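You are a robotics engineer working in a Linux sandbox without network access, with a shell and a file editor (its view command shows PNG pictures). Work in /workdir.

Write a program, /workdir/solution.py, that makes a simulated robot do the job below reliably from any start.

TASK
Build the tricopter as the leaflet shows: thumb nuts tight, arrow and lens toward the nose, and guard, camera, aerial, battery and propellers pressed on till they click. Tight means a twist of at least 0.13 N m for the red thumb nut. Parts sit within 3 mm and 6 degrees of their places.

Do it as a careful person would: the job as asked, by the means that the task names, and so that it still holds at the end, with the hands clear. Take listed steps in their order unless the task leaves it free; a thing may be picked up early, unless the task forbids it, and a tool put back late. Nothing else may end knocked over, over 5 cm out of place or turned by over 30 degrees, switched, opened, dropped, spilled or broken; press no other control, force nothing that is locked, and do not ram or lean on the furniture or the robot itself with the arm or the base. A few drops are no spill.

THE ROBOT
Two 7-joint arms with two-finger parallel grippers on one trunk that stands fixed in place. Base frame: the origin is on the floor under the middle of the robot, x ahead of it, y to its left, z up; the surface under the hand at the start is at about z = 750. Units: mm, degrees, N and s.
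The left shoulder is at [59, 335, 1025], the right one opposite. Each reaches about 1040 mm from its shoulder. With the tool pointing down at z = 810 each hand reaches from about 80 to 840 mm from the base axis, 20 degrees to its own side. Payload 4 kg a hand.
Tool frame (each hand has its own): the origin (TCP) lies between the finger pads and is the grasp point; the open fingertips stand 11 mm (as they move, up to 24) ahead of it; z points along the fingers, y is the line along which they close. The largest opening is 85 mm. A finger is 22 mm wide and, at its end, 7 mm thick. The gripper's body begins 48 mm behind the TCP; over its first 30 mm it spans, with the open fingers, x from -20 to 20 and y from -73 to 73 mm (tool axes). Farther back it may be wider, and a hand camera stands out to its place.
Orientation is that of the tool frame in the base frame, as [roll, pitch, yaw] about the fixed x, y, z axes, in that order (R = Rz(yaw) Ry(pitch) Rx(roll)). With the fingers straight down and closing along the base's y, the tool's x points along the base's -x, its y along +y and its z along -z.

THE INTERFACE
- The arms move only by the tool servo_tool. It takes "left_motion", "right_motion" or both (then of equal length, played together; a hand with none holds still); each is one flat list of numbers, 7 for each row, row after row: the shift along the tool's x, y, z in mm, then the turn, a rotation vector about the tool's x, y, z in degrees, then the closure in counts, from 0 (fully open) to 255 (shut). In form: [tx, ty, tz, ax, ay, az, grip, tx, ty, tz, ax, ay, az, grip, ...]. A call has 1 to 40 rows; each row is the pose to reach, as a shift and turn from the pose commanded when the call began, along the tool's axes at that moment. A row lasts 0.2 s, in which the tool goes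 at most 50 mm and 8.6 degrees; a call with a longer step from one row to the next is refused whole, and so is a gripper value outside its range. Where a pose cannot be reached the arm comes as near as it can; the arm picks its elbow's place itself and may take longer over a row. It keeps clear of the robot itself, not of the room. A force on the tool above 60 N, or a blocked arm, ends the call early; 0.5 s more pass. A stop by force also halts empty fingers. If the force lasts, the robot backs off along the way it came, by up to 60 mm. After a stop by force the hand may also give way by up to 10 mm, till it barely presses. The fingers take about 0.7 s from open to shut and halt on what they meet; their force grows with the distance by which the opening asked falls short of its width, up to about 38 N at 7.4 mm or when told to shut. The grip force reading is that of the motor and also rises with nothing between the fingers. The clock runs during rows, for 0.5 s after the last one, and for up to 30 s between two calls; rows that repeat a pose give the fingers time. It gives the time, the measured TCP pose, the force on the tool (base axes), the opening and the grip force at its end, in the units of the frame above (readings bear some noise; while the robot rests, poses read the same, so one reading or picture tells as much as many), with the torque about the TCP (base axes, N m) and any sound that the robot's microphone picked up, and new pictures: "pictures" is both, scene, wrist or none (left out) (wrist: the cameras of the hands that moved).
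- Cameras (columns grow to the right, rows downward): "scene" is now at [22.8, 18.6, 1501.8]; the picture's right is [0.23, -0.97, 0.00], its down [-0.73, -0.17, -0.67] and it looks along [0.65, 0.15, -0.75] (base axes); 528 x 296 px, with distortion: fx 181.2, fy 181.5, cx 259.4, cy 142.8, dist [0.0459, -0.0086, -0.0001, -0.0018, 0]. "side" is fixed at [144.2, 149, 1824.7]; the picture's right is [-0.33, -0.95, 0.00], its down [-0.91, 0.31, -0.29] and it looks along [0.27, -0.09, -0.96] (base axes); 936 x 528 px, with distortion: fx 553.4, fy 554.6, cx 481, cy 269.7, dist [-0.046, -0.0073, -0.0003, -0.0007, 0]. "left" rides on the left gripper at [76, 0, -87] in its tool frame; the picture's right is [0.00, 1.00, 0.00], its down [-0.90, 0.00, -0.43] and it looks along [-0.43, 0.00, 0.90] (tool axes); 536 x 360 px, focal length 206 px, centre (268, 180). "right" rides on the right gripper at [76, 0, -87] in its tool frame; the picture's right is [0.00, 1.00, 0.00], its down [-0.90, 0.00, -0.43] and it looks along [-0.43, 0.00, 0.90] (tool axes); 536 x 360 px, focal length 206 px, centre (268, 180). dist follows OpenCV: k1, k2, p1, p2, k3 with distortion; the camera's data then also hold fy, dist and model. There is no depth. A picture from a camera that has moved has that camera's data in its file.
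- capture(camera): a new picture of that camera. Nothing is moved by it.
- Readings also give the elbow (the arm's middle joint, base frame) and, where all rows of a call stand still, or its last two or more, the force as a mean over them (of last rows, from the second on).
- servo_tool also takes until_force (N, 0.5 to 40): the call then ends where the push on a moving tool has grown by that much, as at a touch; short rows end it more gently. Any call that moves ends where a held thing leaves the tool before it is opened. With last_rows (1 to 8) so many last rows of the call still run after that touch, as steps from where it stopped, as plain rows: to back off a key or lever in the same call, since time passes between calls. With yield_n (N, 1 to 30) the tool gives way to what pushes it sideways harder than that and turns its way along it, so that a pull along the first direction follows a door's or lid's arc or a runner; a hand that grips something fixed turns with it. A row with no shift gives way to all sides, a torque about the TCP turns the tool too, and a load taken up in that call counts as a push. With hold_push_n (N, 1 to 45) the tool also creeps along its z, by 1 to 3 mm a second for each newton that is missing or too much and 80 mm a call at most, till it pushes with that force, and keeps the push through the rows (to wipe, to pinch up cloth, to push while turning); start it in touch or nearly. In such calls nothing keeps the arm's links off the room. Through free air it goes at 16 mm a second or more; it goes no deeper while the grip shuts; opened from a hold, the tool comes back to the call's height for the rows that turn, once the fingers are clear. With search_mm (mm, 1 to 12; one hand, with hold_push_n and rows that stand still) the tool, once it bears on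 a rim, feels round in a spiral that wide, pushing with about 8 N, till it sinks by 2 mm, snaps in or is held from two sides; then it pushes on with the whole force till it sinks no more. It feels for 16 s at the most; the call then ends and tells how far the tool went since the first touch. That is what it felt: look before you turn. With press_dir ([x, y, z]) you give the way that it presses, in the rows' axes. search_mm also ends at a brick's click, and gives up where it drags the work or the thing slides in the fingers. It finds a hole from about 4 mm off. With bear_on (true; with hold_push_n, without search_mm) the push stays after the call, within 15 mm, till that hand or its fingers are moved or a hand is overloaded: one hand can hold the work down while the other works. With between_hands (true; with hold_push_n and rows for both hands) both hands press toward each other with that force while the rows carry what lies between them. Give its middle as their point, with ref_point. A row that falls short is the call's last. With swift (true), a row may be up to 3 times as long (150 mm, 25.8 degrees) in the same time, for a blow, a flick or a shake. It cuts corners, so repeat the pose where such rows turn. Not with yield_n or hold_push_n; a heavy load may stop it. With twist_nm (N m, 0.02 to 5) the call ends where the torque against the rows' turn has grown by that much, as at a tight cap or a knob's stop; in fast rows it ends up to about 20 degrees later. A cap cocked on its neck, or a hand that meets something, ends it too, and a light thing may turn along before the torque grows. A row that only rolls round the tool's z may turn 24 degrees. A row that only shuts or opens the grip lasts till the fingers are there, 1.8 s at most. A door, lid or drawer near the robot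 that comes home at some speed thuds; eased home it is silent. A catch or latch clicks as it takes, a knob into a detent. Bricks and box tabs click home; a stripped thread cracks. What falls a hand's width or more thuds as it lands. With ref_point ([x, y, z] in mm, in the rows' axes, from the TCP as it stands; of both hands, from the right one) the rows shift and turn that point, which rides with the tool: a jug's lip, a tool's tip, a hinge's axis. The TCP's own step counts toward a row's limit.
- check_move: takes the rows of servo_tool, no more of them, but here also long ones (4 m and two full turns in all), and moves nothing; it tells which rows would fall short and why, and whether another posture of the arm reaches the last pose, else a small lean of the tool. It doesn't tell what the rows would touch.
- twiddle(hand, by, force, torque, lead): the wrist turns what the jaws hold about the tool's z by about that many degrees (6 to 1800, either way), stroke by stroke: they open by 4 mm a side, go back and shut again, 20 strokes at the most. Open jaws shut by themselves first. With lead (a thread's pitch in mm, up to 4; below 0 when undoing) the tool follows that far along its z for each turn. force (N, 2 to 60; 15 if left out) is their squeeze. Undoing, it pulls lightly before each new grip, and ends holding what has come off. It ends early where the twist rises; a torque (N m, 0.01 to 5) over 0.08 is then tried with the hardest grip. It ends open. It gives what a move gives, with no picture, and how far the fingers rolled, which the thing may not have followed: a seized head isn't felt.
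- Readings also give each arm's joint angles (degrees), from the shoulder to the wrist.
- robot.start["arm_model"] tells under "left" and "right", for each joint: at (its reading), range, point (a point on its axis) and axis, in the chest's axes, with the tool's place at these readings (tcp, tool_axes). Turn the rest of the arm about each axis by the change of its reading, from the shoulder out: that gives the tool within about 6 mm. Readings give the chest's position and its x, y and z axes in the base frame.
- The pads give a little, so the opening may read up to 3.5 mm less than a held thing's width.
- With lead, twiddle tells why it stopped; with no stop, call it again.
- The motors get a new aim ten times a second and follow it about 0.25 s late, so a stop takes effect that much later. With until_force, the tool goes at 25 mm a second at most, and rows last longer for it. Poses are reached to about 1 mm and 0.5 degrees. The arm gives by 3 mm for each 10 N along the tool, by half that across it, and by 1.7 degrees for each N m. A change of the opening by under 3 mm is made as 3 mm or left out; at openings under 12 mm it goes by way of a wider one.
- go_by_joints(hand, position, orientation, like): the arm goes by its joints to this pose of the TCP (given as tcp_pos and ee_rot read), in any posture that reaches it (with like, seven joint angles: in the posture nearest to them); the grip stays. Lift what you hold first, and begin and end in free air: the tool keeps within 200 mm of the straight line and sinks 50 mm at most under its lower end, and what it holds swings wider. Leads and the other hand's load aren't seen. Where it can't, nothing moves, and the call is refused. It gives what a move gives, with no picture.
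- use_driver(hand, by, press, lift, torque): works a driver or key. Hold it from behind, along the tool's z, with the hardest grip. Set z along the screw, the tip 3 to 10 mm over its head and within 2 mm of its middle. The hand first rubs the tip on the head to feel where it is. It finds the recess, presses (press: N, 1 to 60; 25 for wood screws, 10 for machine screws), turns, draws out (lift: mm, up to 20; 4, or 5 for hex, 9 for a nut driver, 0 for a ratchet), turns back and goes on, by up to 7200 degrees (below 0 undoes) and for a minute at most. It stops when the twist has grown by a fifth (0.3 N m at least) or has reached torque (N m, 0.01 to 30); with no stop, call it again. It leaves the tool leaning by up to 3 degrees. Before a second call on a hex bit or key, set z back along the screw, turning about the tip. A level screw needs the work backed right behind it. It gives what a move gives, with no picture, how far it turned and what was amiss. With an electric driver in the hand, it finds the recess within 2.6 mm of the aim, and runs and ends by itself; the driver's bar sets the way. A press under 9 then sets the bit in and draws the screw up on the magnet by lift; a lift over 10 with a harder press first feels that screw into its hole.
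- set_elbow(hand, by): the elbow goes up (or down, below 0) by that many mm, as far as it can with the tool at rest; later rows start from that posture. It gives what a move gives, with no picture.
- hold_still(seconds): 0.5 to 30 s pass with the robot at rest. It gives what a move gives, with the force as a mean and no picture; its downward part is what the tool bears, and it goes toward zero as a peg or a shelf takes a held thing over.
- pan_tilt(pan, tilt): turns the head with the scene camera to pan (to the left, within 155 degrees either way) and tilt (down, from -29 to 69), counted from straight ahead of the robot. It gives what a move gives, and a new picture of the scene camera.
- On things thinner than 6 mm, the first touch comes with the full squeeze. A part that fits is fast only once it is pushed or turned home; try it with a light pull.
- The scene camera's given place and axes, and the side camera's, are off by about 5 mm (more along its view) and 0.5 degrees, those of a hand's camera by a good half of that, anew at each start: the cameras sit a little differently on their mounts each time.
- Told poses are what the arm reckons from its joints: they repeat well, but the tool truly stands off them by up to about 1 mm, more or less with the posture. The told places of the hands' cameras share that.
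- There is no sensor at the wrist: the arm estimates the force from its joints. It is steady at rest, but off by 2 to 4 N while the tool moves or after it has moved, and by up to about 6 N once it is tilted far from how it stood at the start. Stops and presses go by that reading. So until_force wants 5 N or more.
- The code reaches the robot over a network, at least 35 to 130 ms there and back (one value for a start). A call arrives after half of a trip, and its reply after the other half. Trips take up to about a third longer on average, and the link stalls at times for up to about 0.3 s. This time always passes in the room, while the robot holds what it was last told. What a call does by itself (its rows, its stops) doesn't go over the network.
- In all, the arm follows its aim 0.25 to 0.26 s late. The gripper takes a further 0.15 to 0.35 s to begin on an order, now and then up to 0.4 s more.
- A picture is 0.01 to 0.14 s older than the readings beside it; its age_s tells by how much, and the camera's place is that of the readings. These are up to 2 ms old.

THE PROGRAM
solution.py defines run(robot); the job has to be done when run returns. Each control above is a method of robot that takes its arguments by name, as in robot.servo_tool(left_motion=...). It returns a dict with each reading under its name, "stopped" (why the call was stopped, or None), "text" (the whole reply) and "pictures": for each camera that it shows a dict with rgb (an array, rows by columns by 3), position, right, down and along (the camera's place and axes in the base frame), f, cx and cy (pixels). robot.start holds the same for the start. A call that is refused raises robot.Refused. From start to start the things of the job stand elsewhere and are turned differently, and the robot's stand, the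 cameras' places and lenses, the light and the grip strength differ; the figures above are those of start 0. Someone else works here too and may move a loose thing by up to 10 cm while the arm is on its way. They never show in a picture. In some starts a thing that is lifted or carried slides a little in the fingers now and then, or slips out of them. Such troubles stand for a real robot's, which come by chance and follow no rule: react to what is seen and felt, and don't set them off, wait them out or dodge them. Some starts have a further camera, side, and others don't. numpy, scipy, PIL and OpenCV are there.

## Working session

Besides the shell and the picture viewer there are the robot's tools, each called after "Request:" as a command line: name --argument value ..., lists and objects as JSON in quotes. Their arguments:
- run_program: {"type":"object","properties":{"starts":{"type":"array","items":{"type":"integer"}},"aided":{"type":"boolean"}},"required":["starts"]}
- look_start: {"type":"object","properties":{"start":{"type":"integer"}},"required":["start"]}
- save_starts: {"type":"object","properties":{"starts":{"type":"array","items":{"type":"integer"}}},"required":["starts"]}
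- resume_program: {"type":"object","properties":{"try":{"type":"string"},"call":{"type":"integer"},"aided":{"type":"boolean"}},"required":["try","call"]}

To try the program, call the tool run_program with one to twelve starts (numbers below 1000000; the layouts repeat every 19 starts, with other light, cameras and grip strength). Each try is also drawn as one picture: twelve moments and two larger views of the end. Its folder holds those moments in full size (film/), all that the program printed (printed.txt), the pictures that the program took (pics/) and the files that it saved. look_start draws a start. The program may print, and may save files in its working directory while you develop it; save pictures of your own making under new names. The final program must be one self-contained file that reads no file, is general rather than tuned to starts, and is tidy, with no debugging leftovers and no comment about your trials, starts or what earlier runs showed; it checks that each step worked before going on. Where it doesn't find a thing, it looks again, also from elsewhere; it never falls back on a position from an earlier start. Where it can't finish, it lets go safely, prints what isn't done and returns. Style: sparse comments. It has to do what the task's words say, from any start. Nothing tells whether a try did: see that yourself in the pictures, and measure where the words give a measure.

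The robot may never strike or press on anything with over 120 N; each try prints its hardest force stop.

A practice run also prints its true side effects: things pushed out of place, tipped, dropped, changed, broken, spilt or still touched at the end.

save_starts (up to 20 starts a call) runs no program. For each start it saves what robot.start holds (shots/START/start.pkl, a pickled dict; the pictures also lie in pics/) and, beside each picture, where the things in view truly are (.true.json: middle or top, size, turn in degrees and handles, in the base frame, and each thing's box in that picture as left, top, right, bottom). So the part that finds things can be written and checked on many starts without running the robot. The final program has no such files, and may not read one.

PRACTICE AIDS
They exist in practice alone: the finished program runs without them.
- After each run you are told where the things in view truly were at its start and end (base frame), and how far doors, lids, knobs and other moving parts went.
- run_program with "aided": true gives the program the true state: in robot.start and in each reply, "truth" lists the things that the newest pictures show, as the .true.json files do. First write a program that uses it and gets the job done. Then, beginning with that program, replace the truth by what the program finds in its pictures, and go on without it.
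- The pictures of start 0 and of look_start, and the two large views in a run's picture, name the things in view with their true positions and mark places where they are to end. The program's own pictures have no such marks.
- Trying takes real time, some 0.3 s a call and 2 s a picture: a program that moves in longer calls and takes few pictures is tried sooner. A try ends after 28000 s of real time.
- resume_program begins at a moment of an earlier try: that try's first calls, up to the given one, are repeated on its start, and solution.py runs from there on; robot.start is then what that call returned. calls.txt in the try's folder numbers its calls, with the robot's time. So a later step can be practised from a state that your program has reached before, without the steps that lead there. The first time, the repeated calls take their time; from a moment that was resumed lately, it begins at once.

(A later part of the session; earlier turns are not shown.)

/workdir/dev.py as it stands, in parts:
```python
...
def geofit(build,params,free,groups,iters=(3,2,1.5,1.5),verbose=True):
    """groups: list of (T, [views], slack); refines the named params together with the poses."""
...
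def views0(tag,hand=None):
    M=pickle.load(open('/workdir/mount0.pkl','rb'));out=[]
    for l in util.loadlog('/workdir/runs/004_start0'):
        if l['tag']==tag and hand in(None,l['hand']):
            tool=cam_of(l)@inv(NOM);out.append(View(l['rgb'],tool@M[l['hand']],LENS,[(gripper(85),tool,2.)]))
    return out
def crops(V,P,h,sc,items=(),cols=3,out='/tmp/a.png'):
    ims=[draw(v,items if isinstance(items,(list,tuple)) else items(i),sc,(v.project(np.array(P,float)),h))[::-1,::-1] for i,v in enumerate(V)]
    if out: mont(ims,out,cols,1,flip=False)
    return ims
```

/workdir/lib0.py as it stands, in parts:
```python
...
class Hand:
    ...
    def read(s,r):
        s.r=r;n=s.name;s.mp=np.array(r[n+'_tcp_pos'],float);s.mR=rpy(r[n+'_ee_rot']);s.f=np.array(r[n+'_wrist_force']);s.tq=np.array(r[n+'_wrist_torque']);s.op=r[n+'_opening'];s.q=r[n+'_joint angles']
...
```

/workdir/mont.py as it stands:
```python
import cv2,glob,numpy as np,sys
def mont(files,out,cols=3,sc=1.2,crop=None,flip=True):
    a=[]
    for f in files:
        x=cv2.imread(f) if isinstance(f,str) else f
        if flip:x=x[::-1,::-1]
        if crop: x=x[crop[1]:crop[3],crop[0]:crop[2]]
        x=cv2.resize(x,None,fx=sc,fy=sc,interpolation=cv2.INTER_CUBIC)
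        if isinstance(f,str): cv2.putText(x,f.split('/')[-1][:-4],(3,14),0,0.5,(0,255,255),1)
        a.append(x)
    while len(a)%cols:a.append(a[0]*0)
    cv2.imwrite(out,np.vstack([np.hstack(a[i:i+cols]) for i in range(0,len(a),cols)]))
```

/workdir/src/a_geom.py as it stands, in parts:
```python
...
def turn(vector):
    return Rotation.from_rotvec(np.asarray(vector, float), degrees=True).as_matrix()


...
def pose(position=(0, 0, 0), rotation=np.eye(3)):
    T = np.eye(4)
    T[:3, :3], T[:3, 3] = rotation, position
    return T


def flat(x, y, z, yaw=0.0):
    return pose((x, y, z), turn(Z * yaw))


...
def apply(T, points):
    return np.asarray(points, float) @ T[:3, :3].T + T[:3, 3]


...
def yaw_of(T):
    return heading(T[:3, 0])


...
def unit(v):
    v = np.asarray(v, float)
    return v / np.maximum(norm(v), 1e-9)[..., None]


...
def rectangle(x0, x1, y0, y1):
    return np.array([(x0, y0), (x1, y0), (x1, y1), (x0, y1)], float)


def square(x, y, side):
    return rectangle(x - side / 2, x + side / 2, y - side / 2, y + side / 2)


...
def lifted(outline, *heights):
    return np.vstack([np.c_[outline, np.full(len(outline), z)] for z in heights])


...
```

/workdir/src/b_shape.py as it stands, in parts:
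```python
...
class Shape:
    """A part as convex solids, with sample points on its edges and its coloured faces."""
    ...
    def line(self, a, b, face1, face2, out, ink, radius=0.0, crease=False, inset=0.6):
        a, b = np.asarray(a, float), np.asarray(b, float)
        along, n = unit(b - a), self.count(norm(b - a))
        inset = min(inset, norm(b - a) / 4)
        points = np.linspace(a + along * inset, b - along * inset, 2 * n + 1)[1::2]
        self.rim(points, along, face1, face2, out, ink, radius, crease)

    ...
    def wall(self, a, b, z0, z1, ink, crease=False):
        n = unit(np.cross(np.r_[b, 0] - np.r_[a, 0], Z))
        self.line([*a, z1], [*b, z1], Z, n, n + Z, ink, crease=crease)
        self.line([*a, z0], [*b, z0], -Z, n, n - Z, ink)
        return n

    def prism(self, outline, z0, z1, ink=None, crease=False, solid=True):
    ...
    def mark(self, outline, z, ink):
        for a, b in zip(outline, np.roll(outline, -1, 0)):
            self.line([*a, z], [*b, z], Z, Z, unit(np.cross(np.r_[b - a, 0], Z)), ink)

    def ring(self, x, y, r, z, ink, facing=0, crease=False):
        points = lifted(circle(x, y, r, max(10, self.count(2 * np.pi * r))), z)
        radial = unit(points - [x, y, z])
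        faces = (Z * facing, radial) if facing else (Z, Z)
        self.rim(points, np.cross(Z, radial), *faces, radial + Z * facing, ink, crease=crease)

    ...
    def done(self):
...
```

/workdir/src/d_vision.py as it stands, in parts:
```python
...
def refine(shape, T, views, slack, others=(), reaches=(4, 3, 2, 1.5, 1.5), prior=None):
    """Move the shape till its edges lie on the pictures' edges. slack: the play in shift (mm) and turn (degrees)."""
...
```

View /tmp/a.png

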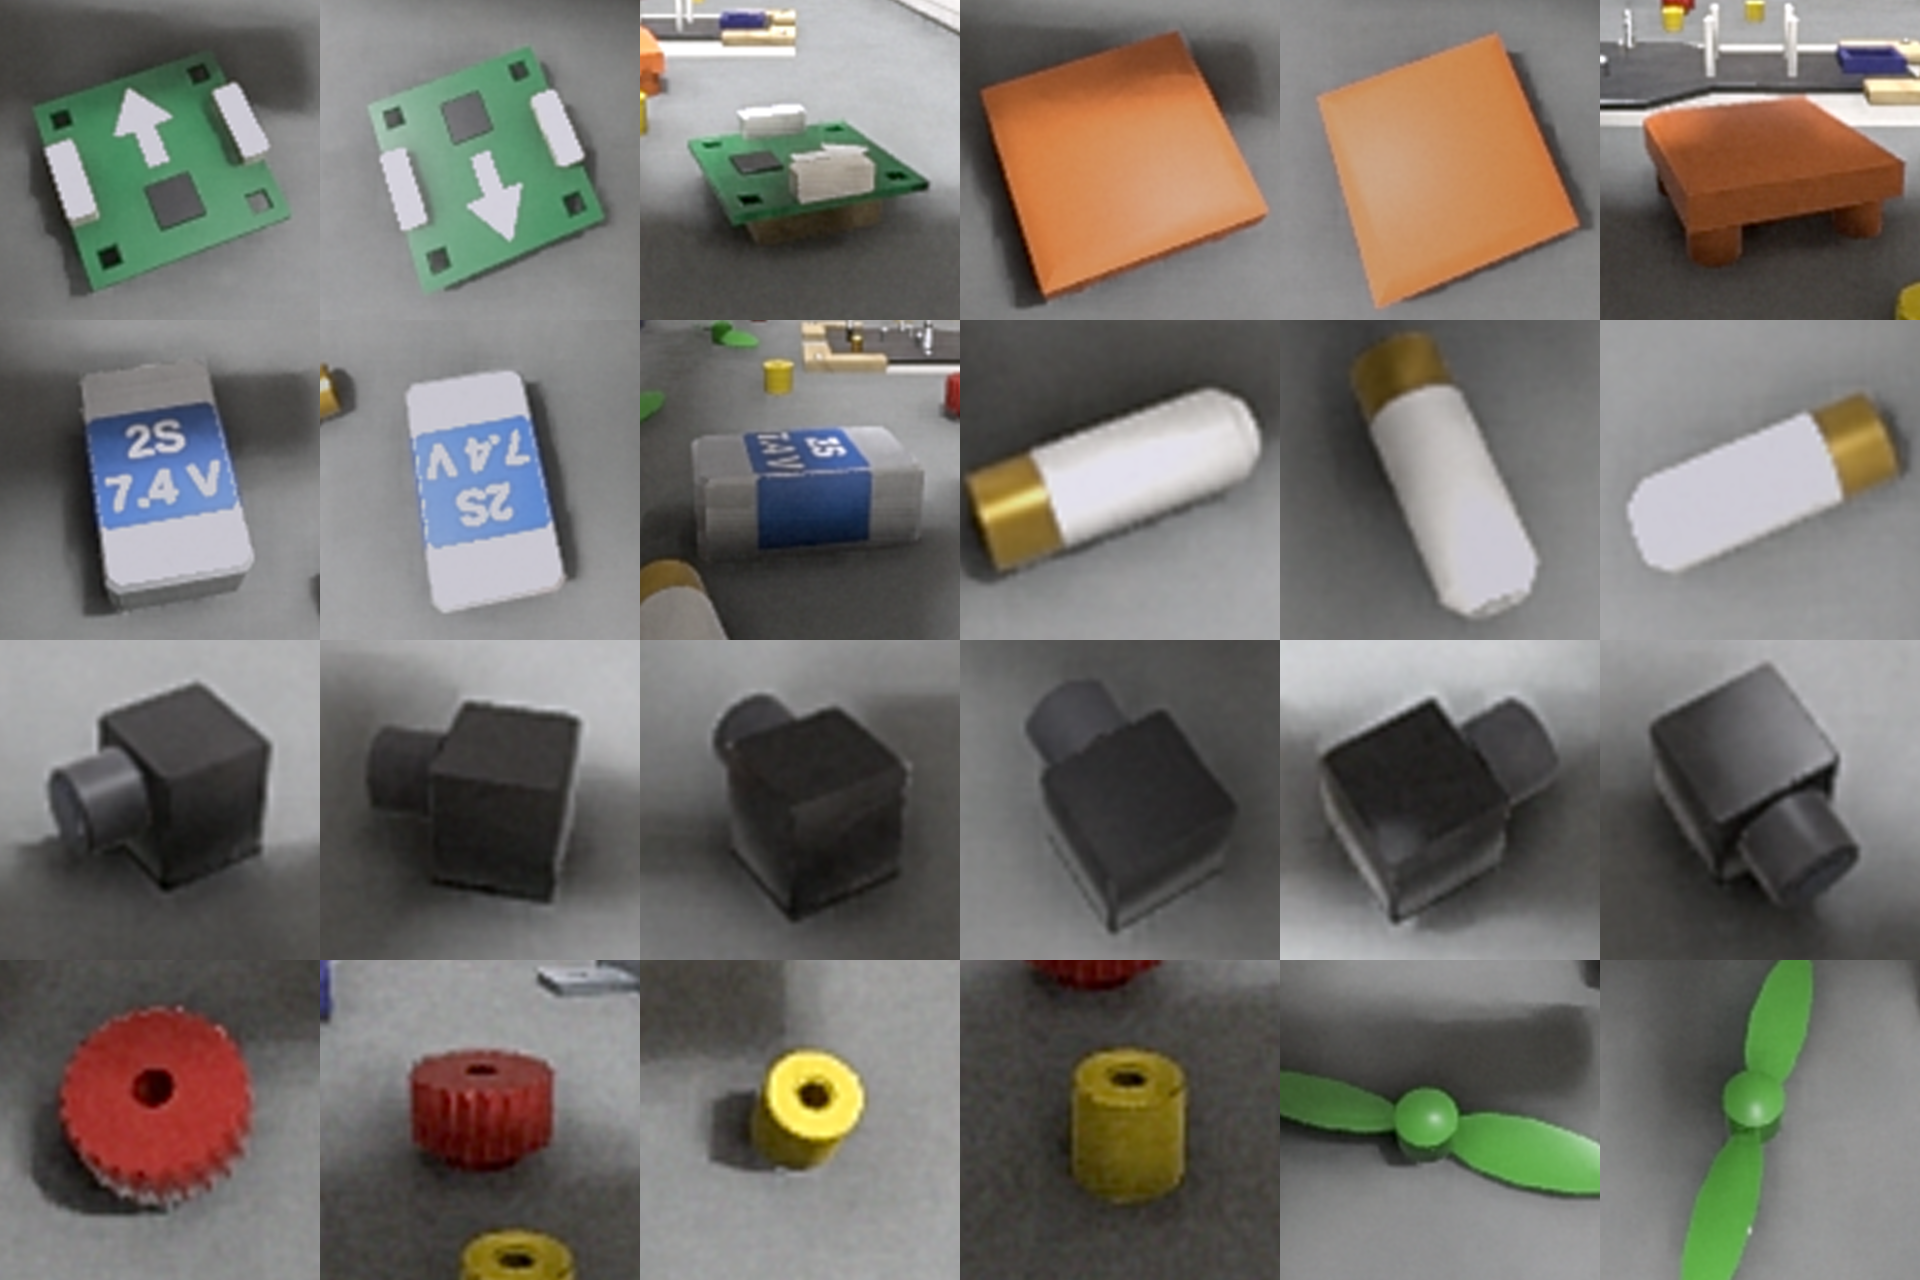

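```bash
cd /workdir; cat > pm.py <<'E'
exec(open('dev.py').read())
def arm(x0=10.,hw=8.,top=11.,step=53.,mx=104.,br=14.5,mr=11.,m0=15.,m1=26.,cr=9.,m2=29.,h1=5.6,h2=5.6,e0=58.,e1=79.,ew=6.,ez=14.,sr=1.6,k=17.,wr=4.5):
    s=Shape()
    s.prism(rectangle(x0,step,-hw,hw),3,top);s.prism(rectangle(step-1,mx,-hw,hw),0,top)
    s.wall((x0,hw),(x0,-hw),3,top,'navy')
    s.wall((x0,-hw),(step,-hw),3,top,'navy');s.wall((step,hw),(x0,hw),3,top,'navy')
    s.wall((step,-hw),(90,-hw),0,top,'navy');s.wall((90,hw),(step,hw),0,top,'navy')
    s.rod(mx,0,br,0,top,'navy');s.rod(mx,0,mr,m0,m1,'dark',ends=(1,));s.rod(mx,0,10,top,m0);s.rod(mx,0,cr,m1,m2,'dark',ends=(1,))
    s.ring(mx,0,wr,m2+0.5,'light');s.rod(mx,0,sr,m2,37)
    s.mark(square(k,0,h1),top,'dark');s.mark(square(37,0,h2),top,'dark')
    s.prism(rectangle(e0,e1,-ew,ew),top,ez,'red')
    return s.done()
def plate(x0=-24.,x1=30.,hw=17.,w=3.,tw=9.5,tl=46.,tz=3.,h=5.8,hx=37.):
    s=Shape()
    s.prism(rectangle(x0,x1,-hw,hw),0,12,'any',crease=True);s.mark(rectangle(x0+w,x1-w,-hw+w,hw-w),12,'any')
    for a,r0 in ((90,hw),(-90,hw),(180,-x0)):
        t=Shape();t.prism(rectangle(r0-1,tl,-tw,tw),0,tz)
        for p,q in (((r0,-tw),(tl,-tw)),((tl,-tw),(tl,tw)),((tl,tw),(r0,tw))):t.wall(p,q,0,tz,'any',True)
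        t.mark(square(hx,0,h),tz,'dark');s.add(t,flat(0,0,0,a))
    return s.done()
def nut(r=11.,z0=3.,z1=15.,h=2.6):
    s=Shape(1.2);s.rod(0,0,r,z0,z1,'red');s.ring(0,0,h,z1,'dark');return s.done()
def sleeve(r=6.,z1=12.,h=2.3):
    s=Shape(1.);s.rod(0,0,r,0,z1,'yellow');s.ring(0,0,h,z1,'dark');return s.done()
def board(hw=21.,t=1.6,h=4.4,p=16.,c0=15.,c1=20.,cl=8.,cz=8.,k0=-13.5,k1=-4.5,kw=4.5,a0=0.,a1=7.,a2=16.,aw=2.,ah=5.5,cx=0.):
    s=Shape();s.prism(square(0,0,2*hw),0,t,'green')
    for a,b in itertools.product((-p,p),(-p,p)):s.mark(square(a,b,h),t,'dark')
    for sg in(1,-1):s.prism(rectangle(cx-cl,cx+cl,*sorted((sg*c0,sg*c1))),t,cz,'light')
    s.mark(rectangle(k0,k1,-kw,kw),t+0.8,'dark')
    s.mark(np.array([(a0,-aw),(a1,-aw),(a1,-ah),(a2,0),(a1,ah),(a1,aw),(a0,aw)]),t,'light')
    return s.done()
def guard(hw=22.5,z0=11.,z1=18.,r=4.5,p=16.,iw=19.):
    s=Shape();s.prism(square(0,0,2*hw),z0,z1,'orange',crease=True)
    s.solids.append(np.r_[lifted(square(0,0,2*hw),z1),lifted(square(0,0,2*iw),20)])
    for a,b in itertools.product((-p,p),(-p,p)):s.rod(a,b,r,0,z0,'orange',ends=(-1,))
    return s.done()
def batt(hl=24.,hw=14.,z1=19.,b=12.,bw=14.,c=2.):
    s=Shape();s.prism(np.array([(-hl+c,-hw),(hl-c,-hw),(hl,-hw+c),(hl,hw-c),(hl-c,hw),(-hl+c,hw),(-hl,hw-c),(-hl,-hw+c)]),0,z1,'any',crease=True)
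    for sg in (1,-1):
        s.wall((-b*sg,-bw*sg),(b*sg,-bw*sg),0,z1,'blue')
        s.line((sg*b,-hw,z1),(sg*b,hw,z1),Z,Z,X*sg,'blue')
        for t in(1,-1):s.line((sg*b,t*bw,0),(sg*b,t*bw,z1),Y*t,Y*t,X*sg,'blue')
    return s.done()
def camera(hl=9.,hw=9.5,z1=20.,lr=6.,l1=19.,lz=13.):
    s=Shape(1.2);s.prism(rectangle(-hl,hl,-hw,hw),0,z1,'dark')
    t=Shape(1.2);t.rod(0,0,lr,hl,l1,'dark',ends=(1,));s.add(t,pose((0,0,lz),turn(Y*90)));return s.done()
def aerial(r=6.5,b=10.,z1=34.,r2=4.,br=6.5):
    s=Shape(1.2);s.rod(0,0,br,0,b,'brass');s.rod(0,0,r,b,z1,'light',ends=());s.rod(0,0,r2,z1,37);s.ring(0,0,r2,37,'light',1);s.ring(0,0,r,z1,'light',1);return s.done()
def prop(r=6.,z1=11.,L=47.,w=7.,xm=26.,bz=6.,pitch=0.25,x0=6.,sweep=0.,r1=3.,z2=14.):
    s=Shape();s.rod(0,0,r,0,z1,'lime');s.rod(0,0,r1,z1,z2);s.ring(0,0,r1,z2,'lime',1)
    a=np.radians(np.arange(-150,151,15.));u=np.cos(a)
    x=xm+np.where(u>0,L-xm,xm-x0+2)*u;y=w*np.sin(a)
    P=np.c_[x,y+sweep*x/47,bz+pitch*y];t=Shape();n=unit([0,-pitch,1])
    for p,q in zip(P,P[1:]):t.line(p,q,n,n,unit(np.cross(q-p,n)),'lime',inset=0)
    t.solids.append(np.r_[P-0.4*Z,P+0.1*Z])
    for yaw in(0,180):s.add(t,flat(0,0,0,yaw))
    return s.done()
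def at(c,yaw,off,z=750): return flat(*c,z,yaw)@pose(off)
jobs=dict(arm=(arm,'arm',at((457,322),100,(-64,0,0))),plate=(plate,'plate',at((564,321),18,(8,0,0))),nut=(nut,'nut',at((509,191),0,(0,0,0))),sleeve=(sleeve,'nut',at((512,135),0,(0,0,0))),
 board=(board,'board',at((640,-195),21,(0,0,0),760)),guard=(guard,'guard',at((562,-91),20,(0,0,0))),batt=(batt,'batt',at((434,-194),10,(0,0,0))),camera=(camera,'camera',at((781,-267),121,(-5,0,0))),
 aerial=(aerial,'aerial',flat(417,-249,756.5,-68)@pose((-18.5,0,0),turn(Y*90))),prop=(prop,'prop',at((369,-140),78,(0,0,0))))
if __name__=='__main__':
  ims=[]
  for name in sys.argv[1:] or jobs:
    b,tag,T=jobs[name];V=views0(tag);p={k:v for k,v in zip(b.__code__.co_varnames,b.__defaults__)}
    T=refine(b(),T,V,[2,2,.5,.1,.1,3],reaches=(8,6,4,3,2)).T
    print(name,end=' ');p,Ts=geofit(b,p,list(p),[(T,V,[1,1,.3,.1,.1,1])],iters=(5,4,3,2,1.5,1.5))
    s=b(**p);print('    ',apply(Ts[0],s.centre),yaw_of(Ts[0]).round(1),np.ptp(s.corners,axis=0),[round(refine(s,Ts[0],[v],[.5,.5,.5,.1,.1,1]).edges,2) for v in V])
    h=min(100,s.radius*1.9)
    ims+=[cv2.resize(np.ascontiguousarray(x),(380,380)) for x in crops([V[0],V[-1]],apply(Ts[0],s.centre),h,190/h,[(s,Ts[0])],out=None)]
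  mont(ims,'/tmp/a.png',5,1,flip=False)
E
python3 pm.py
```

```text
arm x0=10.78(0.09) hw=8.03(0.03) top=11.25(0.12) step=53.00(0.75) mx=105.34(0.07) br=14.54(0.04) mr=11.47(0.07) m0=15.00(0.75) m1=25.96(0.22) cr=10.75(0.07) m2=27.81(0.16) h1=5.56(0.08) h2=5.48(0.08) e0=59.02(0.10) e1=80.34(0.12) ew=5.74(0.05) ez=14.45(0.18) sr=1.60(0.75) k=16.80(0.09) wr=4.62(0.04) inl 0.73
     [457.34 321.54 769.55] 99.8 [109.11  29.09  37.  ] [np.float64(0.76), np.float64(0.9), np.float64(0.77), np.float64(0.72), np.float64(0.86), np.float64(0.72)]
plate x0=-24.24(0.03) x1=30.14(0.03) hw=17.65(0.02) w=3.25(0.03) tw=9.05(0.02) tl=46.35(0.03) tz=3.83(0.05) h=5.61(0.05) hx=37.24(0.04) inl 0.84
     [564.3  320.64 756.79] 17.8 [76.49 92.7  12.  ] [np.float64(0.94), np.float64(0.83), np.float64(0.95), np.float64(0.88), np.float64(0.99), np.float64(0.76)]
nut r=11.22(0.04) z0=4.11(0.21) z1=14.90(0.16) h=2.59(0.04) inl 0.82
     [509.51 190.48 760.1 ] 0.5 [22.44 22.44 10.79] [np.float64(0.84), np.float64(0.92), np.float64(0.86), np.float64(0.96), np.float64(0.84), np.float64(0.91)]
sleeve r=5.97(0.03) z1=11.69(0.15) h=1.96(0.05) inl 0.82
     [513.13 134.36 756.47] -0.0 [11.94 11.94 11.69] [np.float64(0.89), np.float64(0.75), np.float64(0.86), np.float64(0.97), np.float64(0.91), np.float64(0.85)]
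board hw=21.02(0.03) t=1.88(0.09) h=4.28(0.05) p=16.04(0.03) c0=15.49(0.04) c1=21.08(0.04) cl=7.85(0.04) cz=8.05(0.12) k0=-14.94(0.08) k1=-4.86(0.08) kw=5.05(0.05) a0=-1.10(0.10) a1=7.88(0.09) a2=18.30(0.17) aw=2.24(0.05) ah=6.91(0.12) cx=0.07(0.05) inl 0.83
     [ 640.03 -194.46  764.24] 20.9 [42.04 42.17  8.05] [np.float64(0.87), np.float64(0.94), np.float64(0.86), np.float64(0.66), np.float64(0.93), np.float64(0.85)]
guard hw=22.58(0.02) z0=10.53(0.18) z1=17.93(0.15) r=4.90(0.18) p=15.97(0.16) iw=19.00(0.75) inl 0.93
     [562.3  -90.54 758.88] 20.1 [45.15 45.15 20.  ] [np.float64(0.92), np.float64(0.98), np.float64(0.87), np.float64(0.89), np.float64(0.85), np.float64(0.74)]
batt hl=23.84(0.04) hw=13.67(0.02) z1=18.91(0.11) b=12.06(0.03) bw=13.68(0.05) c=1.70(0.08) inl 0.77
     [ 434.74 -193.99  759.46] 10.1 [47.67 27.34 18.91] [np.float64(0.85), np.float64(0.81), np.float64(0.88), np.float64(0.8), np.float64(0.97), np.float64(0.75)]
camera hl=8.60(0.03) hw=9.07(0.03) z1=20.30(0.10) lr=6.15(0.05) l1=18.62(0.07) lz=13.10(0.12) inl 0.68
     [ 780.53 -266.14  760.27] 121.5 [27.21 18.15 20.3 ] [np.float64(0.85), np.float64(0.76), np.float64(0.88), np.float64(0.83), np.float64(0.64), np.float64(0.57), np.float64(0.71), np.float64(0.68), np.float64(0.59), np.float64(0.83)]
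aerial r=6.60(0.03) b=8.60(0.09) z1=34.75(0.13) r2=3.90(0.16) br=6.55(0.06) inl 0.84
     [ 417.7  -248.81  756.5 ] -66.7 [13.21 13.21 37.  ] [np.float64(0.88), np.float64(0.9), np.float64(0.89), np.float64(0.9), np.float64(0.85)]
prop r=6.39(0.06) z1=12.55(0.32) L=45.24(0.09) w=6.48(0.03) xm=23.83(0.38) bz=6.75(0.17) pitch=0.35(0.02) x0=5.41(0.34) sweep=-0.36(0.34) r1=5.92(0.21) z2=14.18(0.59) inl 0.84
     [ 368.79 -137.04  756.19] 75.6 [90.48 13.33 14.18] [np.float64(0.76), np.float64(0.88), np.float64(0.84), np.float64(0.84), np.float64(0.92)]
```

View /tmp/a.png

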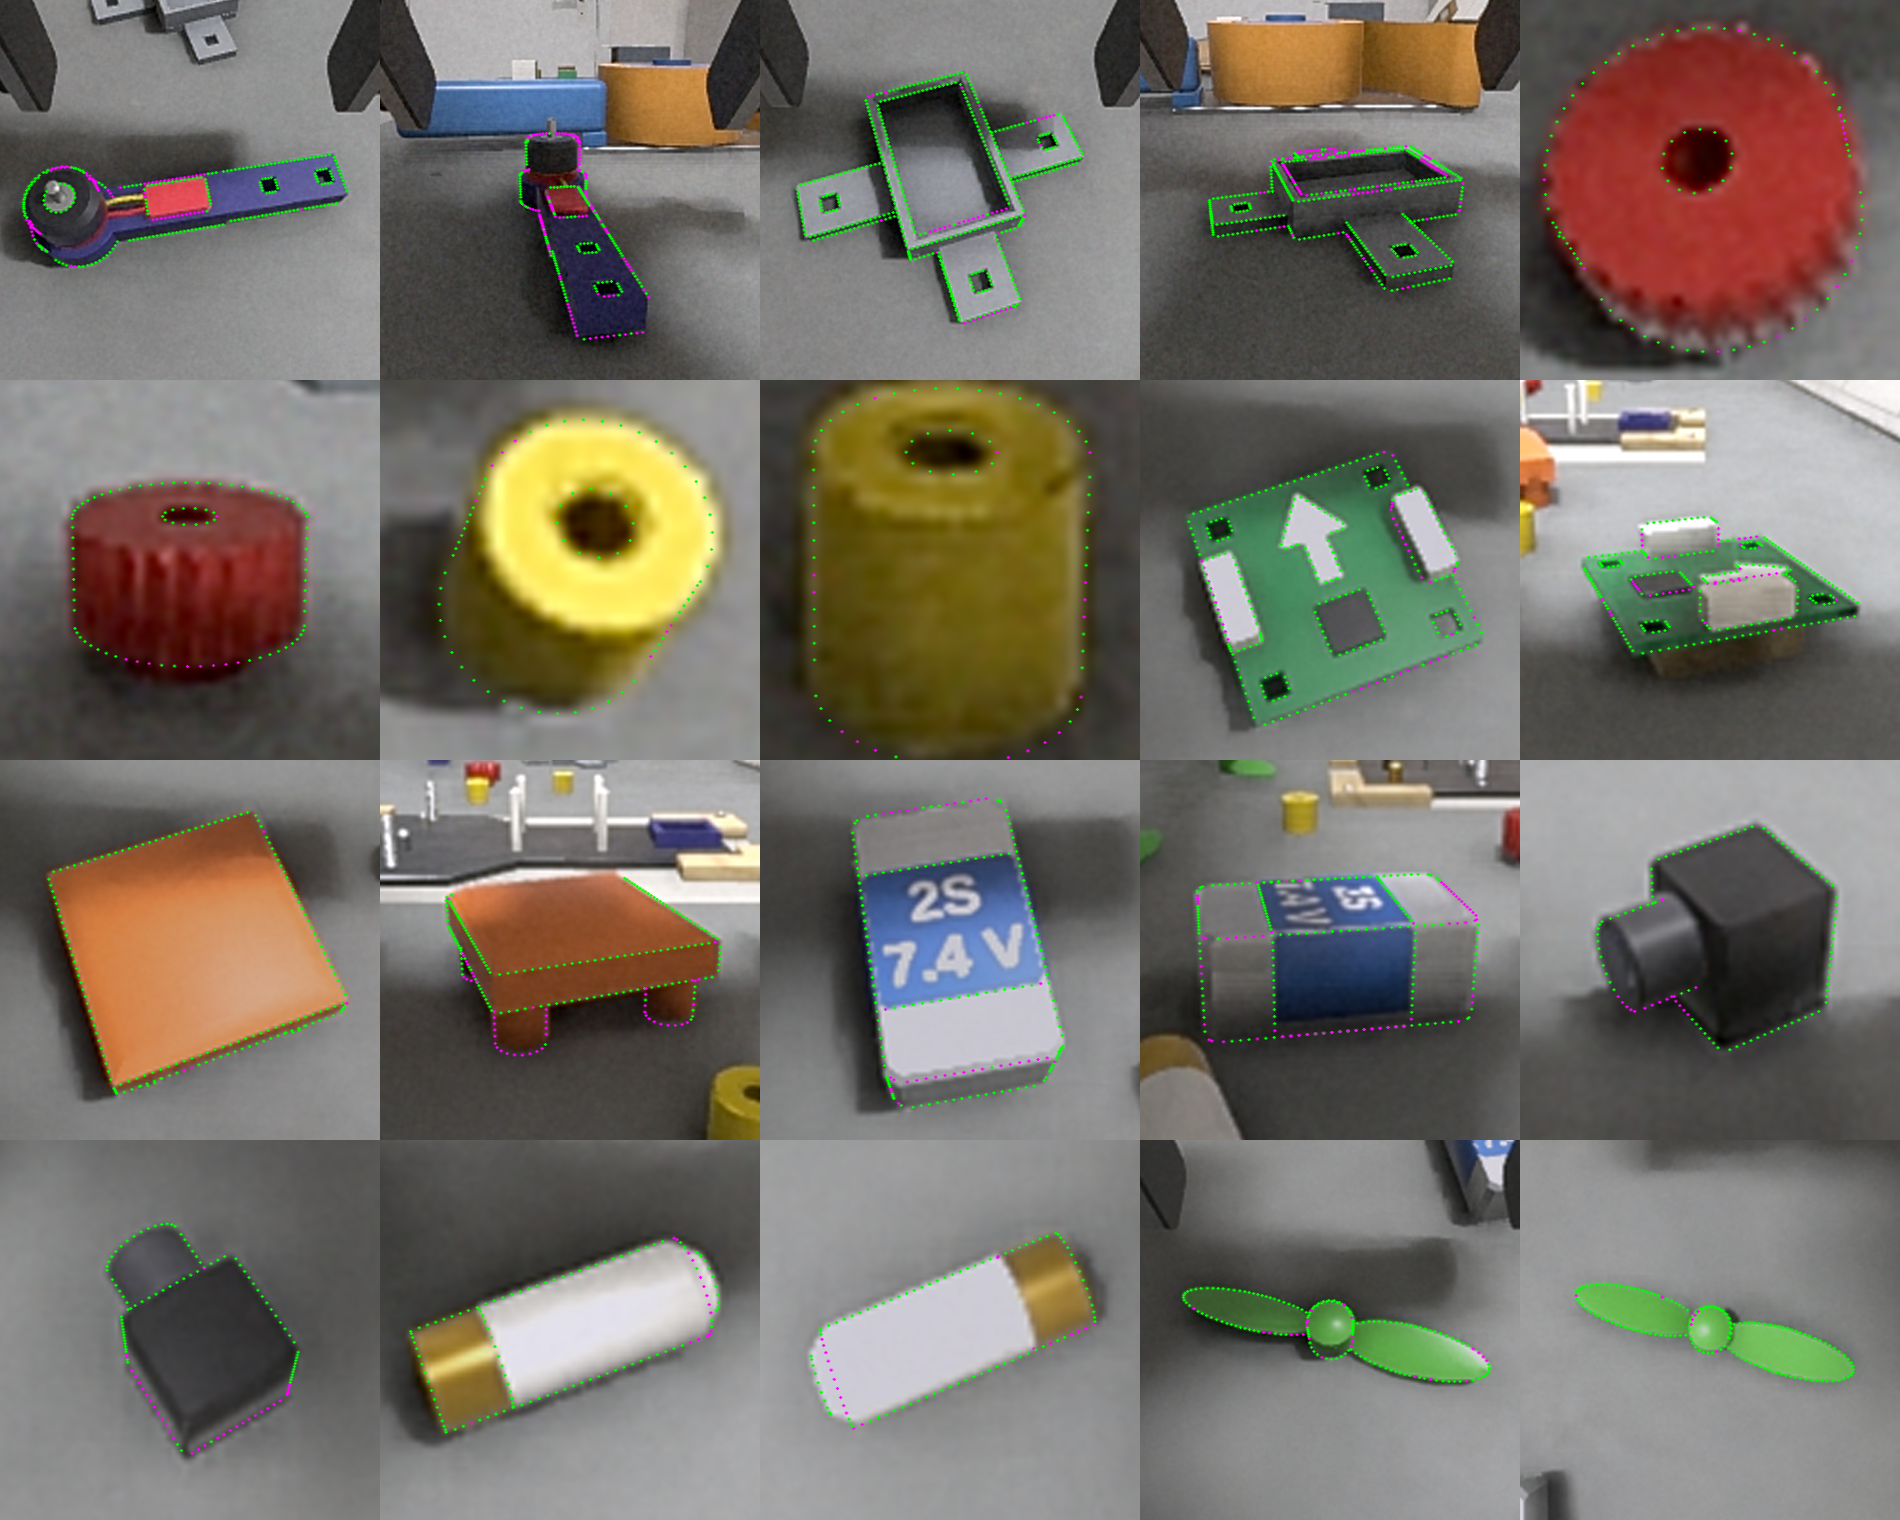

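```bash
cd /workdir && ls -la && ls src && cat src/a_geom.py src/b_shape.py
```

```text
total 136
drwxr-xr-x  7 agent agent  4096 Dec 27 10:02 .
drwxr-xr-x 22 root  root   4096 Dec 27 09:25 ..
-rw-r--r--  1 agent agent  2222 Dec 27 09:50 ba0.py
-rw-r--r--  1 agent agent  2739 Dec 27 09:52 ba1.py
-rw-r--r--  1 agent agent   341 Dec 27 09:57 cal0.pkl
-rw-r--r--  1 agent agent   176 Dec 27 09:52 cal0_left.npy
-rw-r--r--  1 agent agent  1013 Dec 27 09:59 cal1.pkl
-rw-r--r--  1 agent agent  4031 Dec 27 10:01 dev.py
-rw-r--r--  1 agent agent  3143 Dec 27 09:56 fr.py
-rw-r--r--  1 agent agent  1949 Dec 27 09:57 fr2.py
-rw-r--r--  1 agent agent   835 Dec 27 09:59 gr.py
-rw-r--r--  1 agent agent  2544 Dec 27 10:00 gr2.py
-rw-r--r--  1 agent agent   558 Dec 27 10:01 jaws.pkl
-rw-r--r--  1 agent agent  2204 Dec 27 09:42 lib0.py
-rw-r--r--  1 agent agent   693 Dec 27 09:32 ls_truth.py
-rw-r--r--  1 agent agent   564 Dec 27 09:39 mont.py
-rw-r--r--  1 agent agent   457 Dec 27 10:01 mount0.pkl
drwxr-xr-x  2 agent agent  4096 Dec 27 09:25 pics
-rw-r--r--  1 agent agent  5030 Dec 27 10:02 pm.py
drwxr-xr-x  5 agent agent  4096 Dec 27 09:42 runs
drwxr-xr-x 21 agent agent  4096 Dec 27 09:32 shots
-rw-r--r--  1 agent agent  4025 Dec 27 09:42 solution.py
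drwxr-xr-x  2 agent agent  4096 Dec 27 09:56 src
drwxr-xr-x  3 agent agent  4096 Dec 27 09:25 start0
-rw-r--r--  1 agent agent 30260 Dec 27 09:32 truth.txt
-rw-r--r--  1 agent agent  2768 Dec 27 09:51 util.py
a_geom.py
b_shape.py
c_parts.py
d_vision.py
import itertools

import cv2
import numpy as np
from scipy.spatial import ConvexHull
from scipy.spatial.transform import Rotation

TABLE = 750.0
X, Y, Z = np.eye(3)


# ---------------------------------------------------------------- poses

def turn(vector):
    return Rotation.from_rotvec(np.asarray(vector, float), degrees=True).as_matrix()


def turn_of(rotation):
    return Rotation.from_matrix(rotation[:3, :3]).as_rotvec(degrees=True)


def pose(position=(0, 0, 0), rotation=np.eye(3)):
    T = np.eye(4)
    T[:3, :3], T[:3, 3] = rotation, position
    return T


def flat(x, y, z, yaw=0.0):
    return pose((x, y, z), turn(Z * yaw))


def shifted(T, by):
    return pose(T[:3, 3] + by, T[:3, :3])


def inv(T):
    return pose(-T[:3, :3].T @ T[:3, 3], T[:3, :3].T)


def apply(T, points):
    return np.asarray(points, float) @ T[:3, :3].T + T[:3, 3]


def heading(vector):
    return np.degrees(np.arctan2(vector[1], vector[0]))


def yaw_of(T):
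    return heading(T[:3, 0])


def lean_of(T):
    return np.degrees(np.arccos(np.clip(T[2, 2], -1, 1)))


def wrap(angle, period=360.0):
    return (angle + period / 2) % period - period / 2


def norm(v):
    return np.linalg.norm(v, axis=-1)


def unit(v):
    v = np.asarray(v, float)
    return v / np.maximum(norm(v), 1e-9)[..., None]


def ramp(value, low, high):
    return np.clip((value - low) / (high - low), 0, 1)


def rectangle(x0, x1, y0, y1):
    return np.array([(x0, y0), (x1, y0), (x1, y1), (x0, y1)], float)


def square(x, y, side):
    return rectangle(x - side / 2, x + side / 2, y - side / 2, y + side / 2)


def circle(x, y, r, n=12):
    a = np.arange(n) * 2 * np.pi / n
    return np.c_[x + r * np.cos(a), y + r * np.sin(a)]


def lifted(outline, *heights):
    return np.vstack([np.c_[outline, np.full(len(outline), z)] for z in heights])


def hull_planes(corners):
    planes = ConvexHull(corners).equations
    return planes[np.unique(planes.round(3) + 0.0, axis=0, return_index=True)[1]]


# ---------------------------------------------------------------- shapes

HUES = {'red': (358, 14), 'orange': (20, 11), 'brass': (40, 14), 'yellow': (53, 12), 'lime': (106, 22),
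        'green': (143, 22), 'blue': (220, 16), 'navy': (243, 24)}
INKS = list(HUES) + ['dark', 'light', 'any']


class Shape:
    """A part as convex solids, with sample points on its edges and its coloured faces."""

    def __init__(self, pitch=1.5):
        self.pitch, self.solids, self.rims, self.faces = pitch, [], [], []

    def count(self, length):
        return max(2, int(round(length / self.pitch)))

    def rim(self, points, along, face1, face2, out, ink, radius=0.0, crease=False):
        columns = [np.broadcast_to(c, points.shape) for c in (points, along, face1, face2, out)]
        self.rims.append(np.c_[np.hstack(columns), np.tile([INKS.index(ink), radius, crease], (len(points), 1))])

    def line(self, a, b, face1, face2, out, ink, radius=0.0, crease=False, inset=0.6):
        a, b = np.asarray(a, float), np.asarray(b, float)
        along, n = unit(b - a), self.count(norm(b - a))
        inset = min(inset, norm(b - a) / 4)
        points = np.linspace(a + along * inset, b - along * inset, 2 * n + 1)[1::2]
        self.rim(points, along, face1, face2, out, ink, radius, crease)

    def face(self, outline, z, ink, holes=()):
        low, high = outline.min(0), outline.max(0)
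        step = max(1.5, np.sqrt(np.prod(high - low) / 40))
        axes = [np.linspace(a, b, 2 * self.count((b - a) * self.pitch / step) + 1)[1::2] for a, b in zip(low, high)]
        depth = lambda poly, p: cv2.pointPolygonTest(np.float32(poly), p, True)
        points = [p for p in itertools.product(*axes)
                  if depth(outline, p) > 0.7 and all(depth(h, p) < -0.7 for h in holes)]
        if points:
            self.skin(lifted(np.array(points), z), Z, ink)

    def skin(self, points, normal, ink):
        self.faces.append(np.c_[points, np.broadcast_to(normal, points.shape), np.full(len(points), INKS.index(ink))])

    def wall(self, a, b, z0, z1, ink, crease=False):
        n = unit(np.cross(np.r_[b, 0] - np.r_[a, 0], Z))
        self.line([*a, z1], [*b, z1], Z, n, n + Z, ink, crease=crease)
        self.line([*a, z0], [*b, z0], -Z, n, n - Z, ink)
        return n

    def prism(self, outline, z0, z1, ink=None, crease=False, solid=True):
        if solid:
            self.solids.append(lifted(outline, z0, z1))
        if ink:
            normals = [self.wall(a, b, z0, z1, ink, crease) for a, b in zip(outline, np.roll(outline, -1, 0))]
            for p, n1, n2 in zip(outline, normals, np.roll(normals, 1, 0)):
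                if z1 - z0 > 4:
                    self.line([*p, z0], [*p, z1], n1, n2, n1 + n2, ink)

    def mark(self, outline, z, ink):
        for a, b in zip(outline, np.roll(outline, -1, 0)):
            self.line([*a, z], [*b, z], Z, Z, unit(np.cross(np.r_[b - a, 0], Z)), ink)

    def ring(self, x, y, r, z, ink, facing=0, crease=False):
        points = lifted(circle(x, y, r, max(10, self.count(2 * np.pi * r))), z)
        radial = unit(points - [x, y, z])
        faces = (Z * facing, radial) if facing else (Z, Z)
        self.rim(points, np.cross(Z, radial), *faces, radial + Z * facing, ink, crease=crease)

    def rod(self, x, y, r, z0, z1, ink=None, ends=(-1, 1), crease=False):
        self.solids.append(lifted(circle(x, y, r), z0, z1))
        if ink:
            for end in ends:
                self.ring(x, y, r, z1 if end > 0 else z0, ink, end, crease and end > 0)
            for side in (-r, r):
                self.line([x, y, z0], [x, y, z1], 0 * Z, 0 * Z, 0 * Z, ink, side)

    def add(self, other, T):
        R = T[:3, :3]
        self.solids += [apply(T, s) for s in other.solids]
        for e in other.rims:
            self.rims.append(np.c_[apply(T, e[:, :3]), (e[:, 3:15].reshape(-1, 4, 3) @ R.T).reshape(-1, 12), e[:, 15:]])
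        self.faces += [np.c_[apply(T, s[:, :3]), s[:, 3:6] @ R.T, s[:, 6]] for s in other.faces]

    def done(self):
        self.edges = np.vstack(self.rims or [np.zeros((0, 18))])
        self.paint = np.vstack(self.faces or [np.zeros((0, 7))])
        self.corners = np.vstack(self.solids or [self.edges[:, :3]])
        self.centre = (self.corners.min(0) + self.corners.max(0)) / 2
        self.radius = norm(self.corners - self.centre).max()
        planes = [hull_planes(s) for s in self.solids]
        self.first = np.cumsum([0] + [len(p) for p in planes])[:-1]
        self.planes = np.vstack(planes or [np.zeros((0, 4))])
        return self

    def hides(self, T, points, eye, margin):
        """Which points are hidden from the eye by this shape at T, grown by margin."""
        hidden = np.zeros(len(points), bool)
        back = inv(T)
        p, e = apply(back, points), apply(back, eye)
        ray = e - p
        share = np.clip(((self.centre - p) * ray).sum(1) / (ray * ray).sum(1), 0, 1)
        near = norm(p + ray * share[:, None] - self.centre) < self.radius + max(margin, 0)
        if near.any() and len(self.planes):
            height = p[near] @ self.planes[:, :3].T + self.planes[:, 3] - margin
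            slope = ray[near] @ self.planes[:, :3].T
            t = -height / np.where(abs(slope) < 1e-9, 1e-9, slope)
            enter = np.maximum.reduceat(np.where(slope <= -1e-9, t, 0.0), self.first, axis=1)
            leave = np.minimum.reduceat(np.where(slope > -1e-9, t, 1.0), self.first, axis=1)
            hidden[near] = (np.maximum(enter, 0) < np.minimum(leave, 1)).any(1)
        return hidden

    def distance(self, T, points):
        """A lower bound of each point's distance from the shape at T."""
        height = apply(inv(T), points) @ self.planes[:, :3].T + self.planes[:, 3]
        return np.maximum.reduceat(height, self.first, axis=1).min(1)
```

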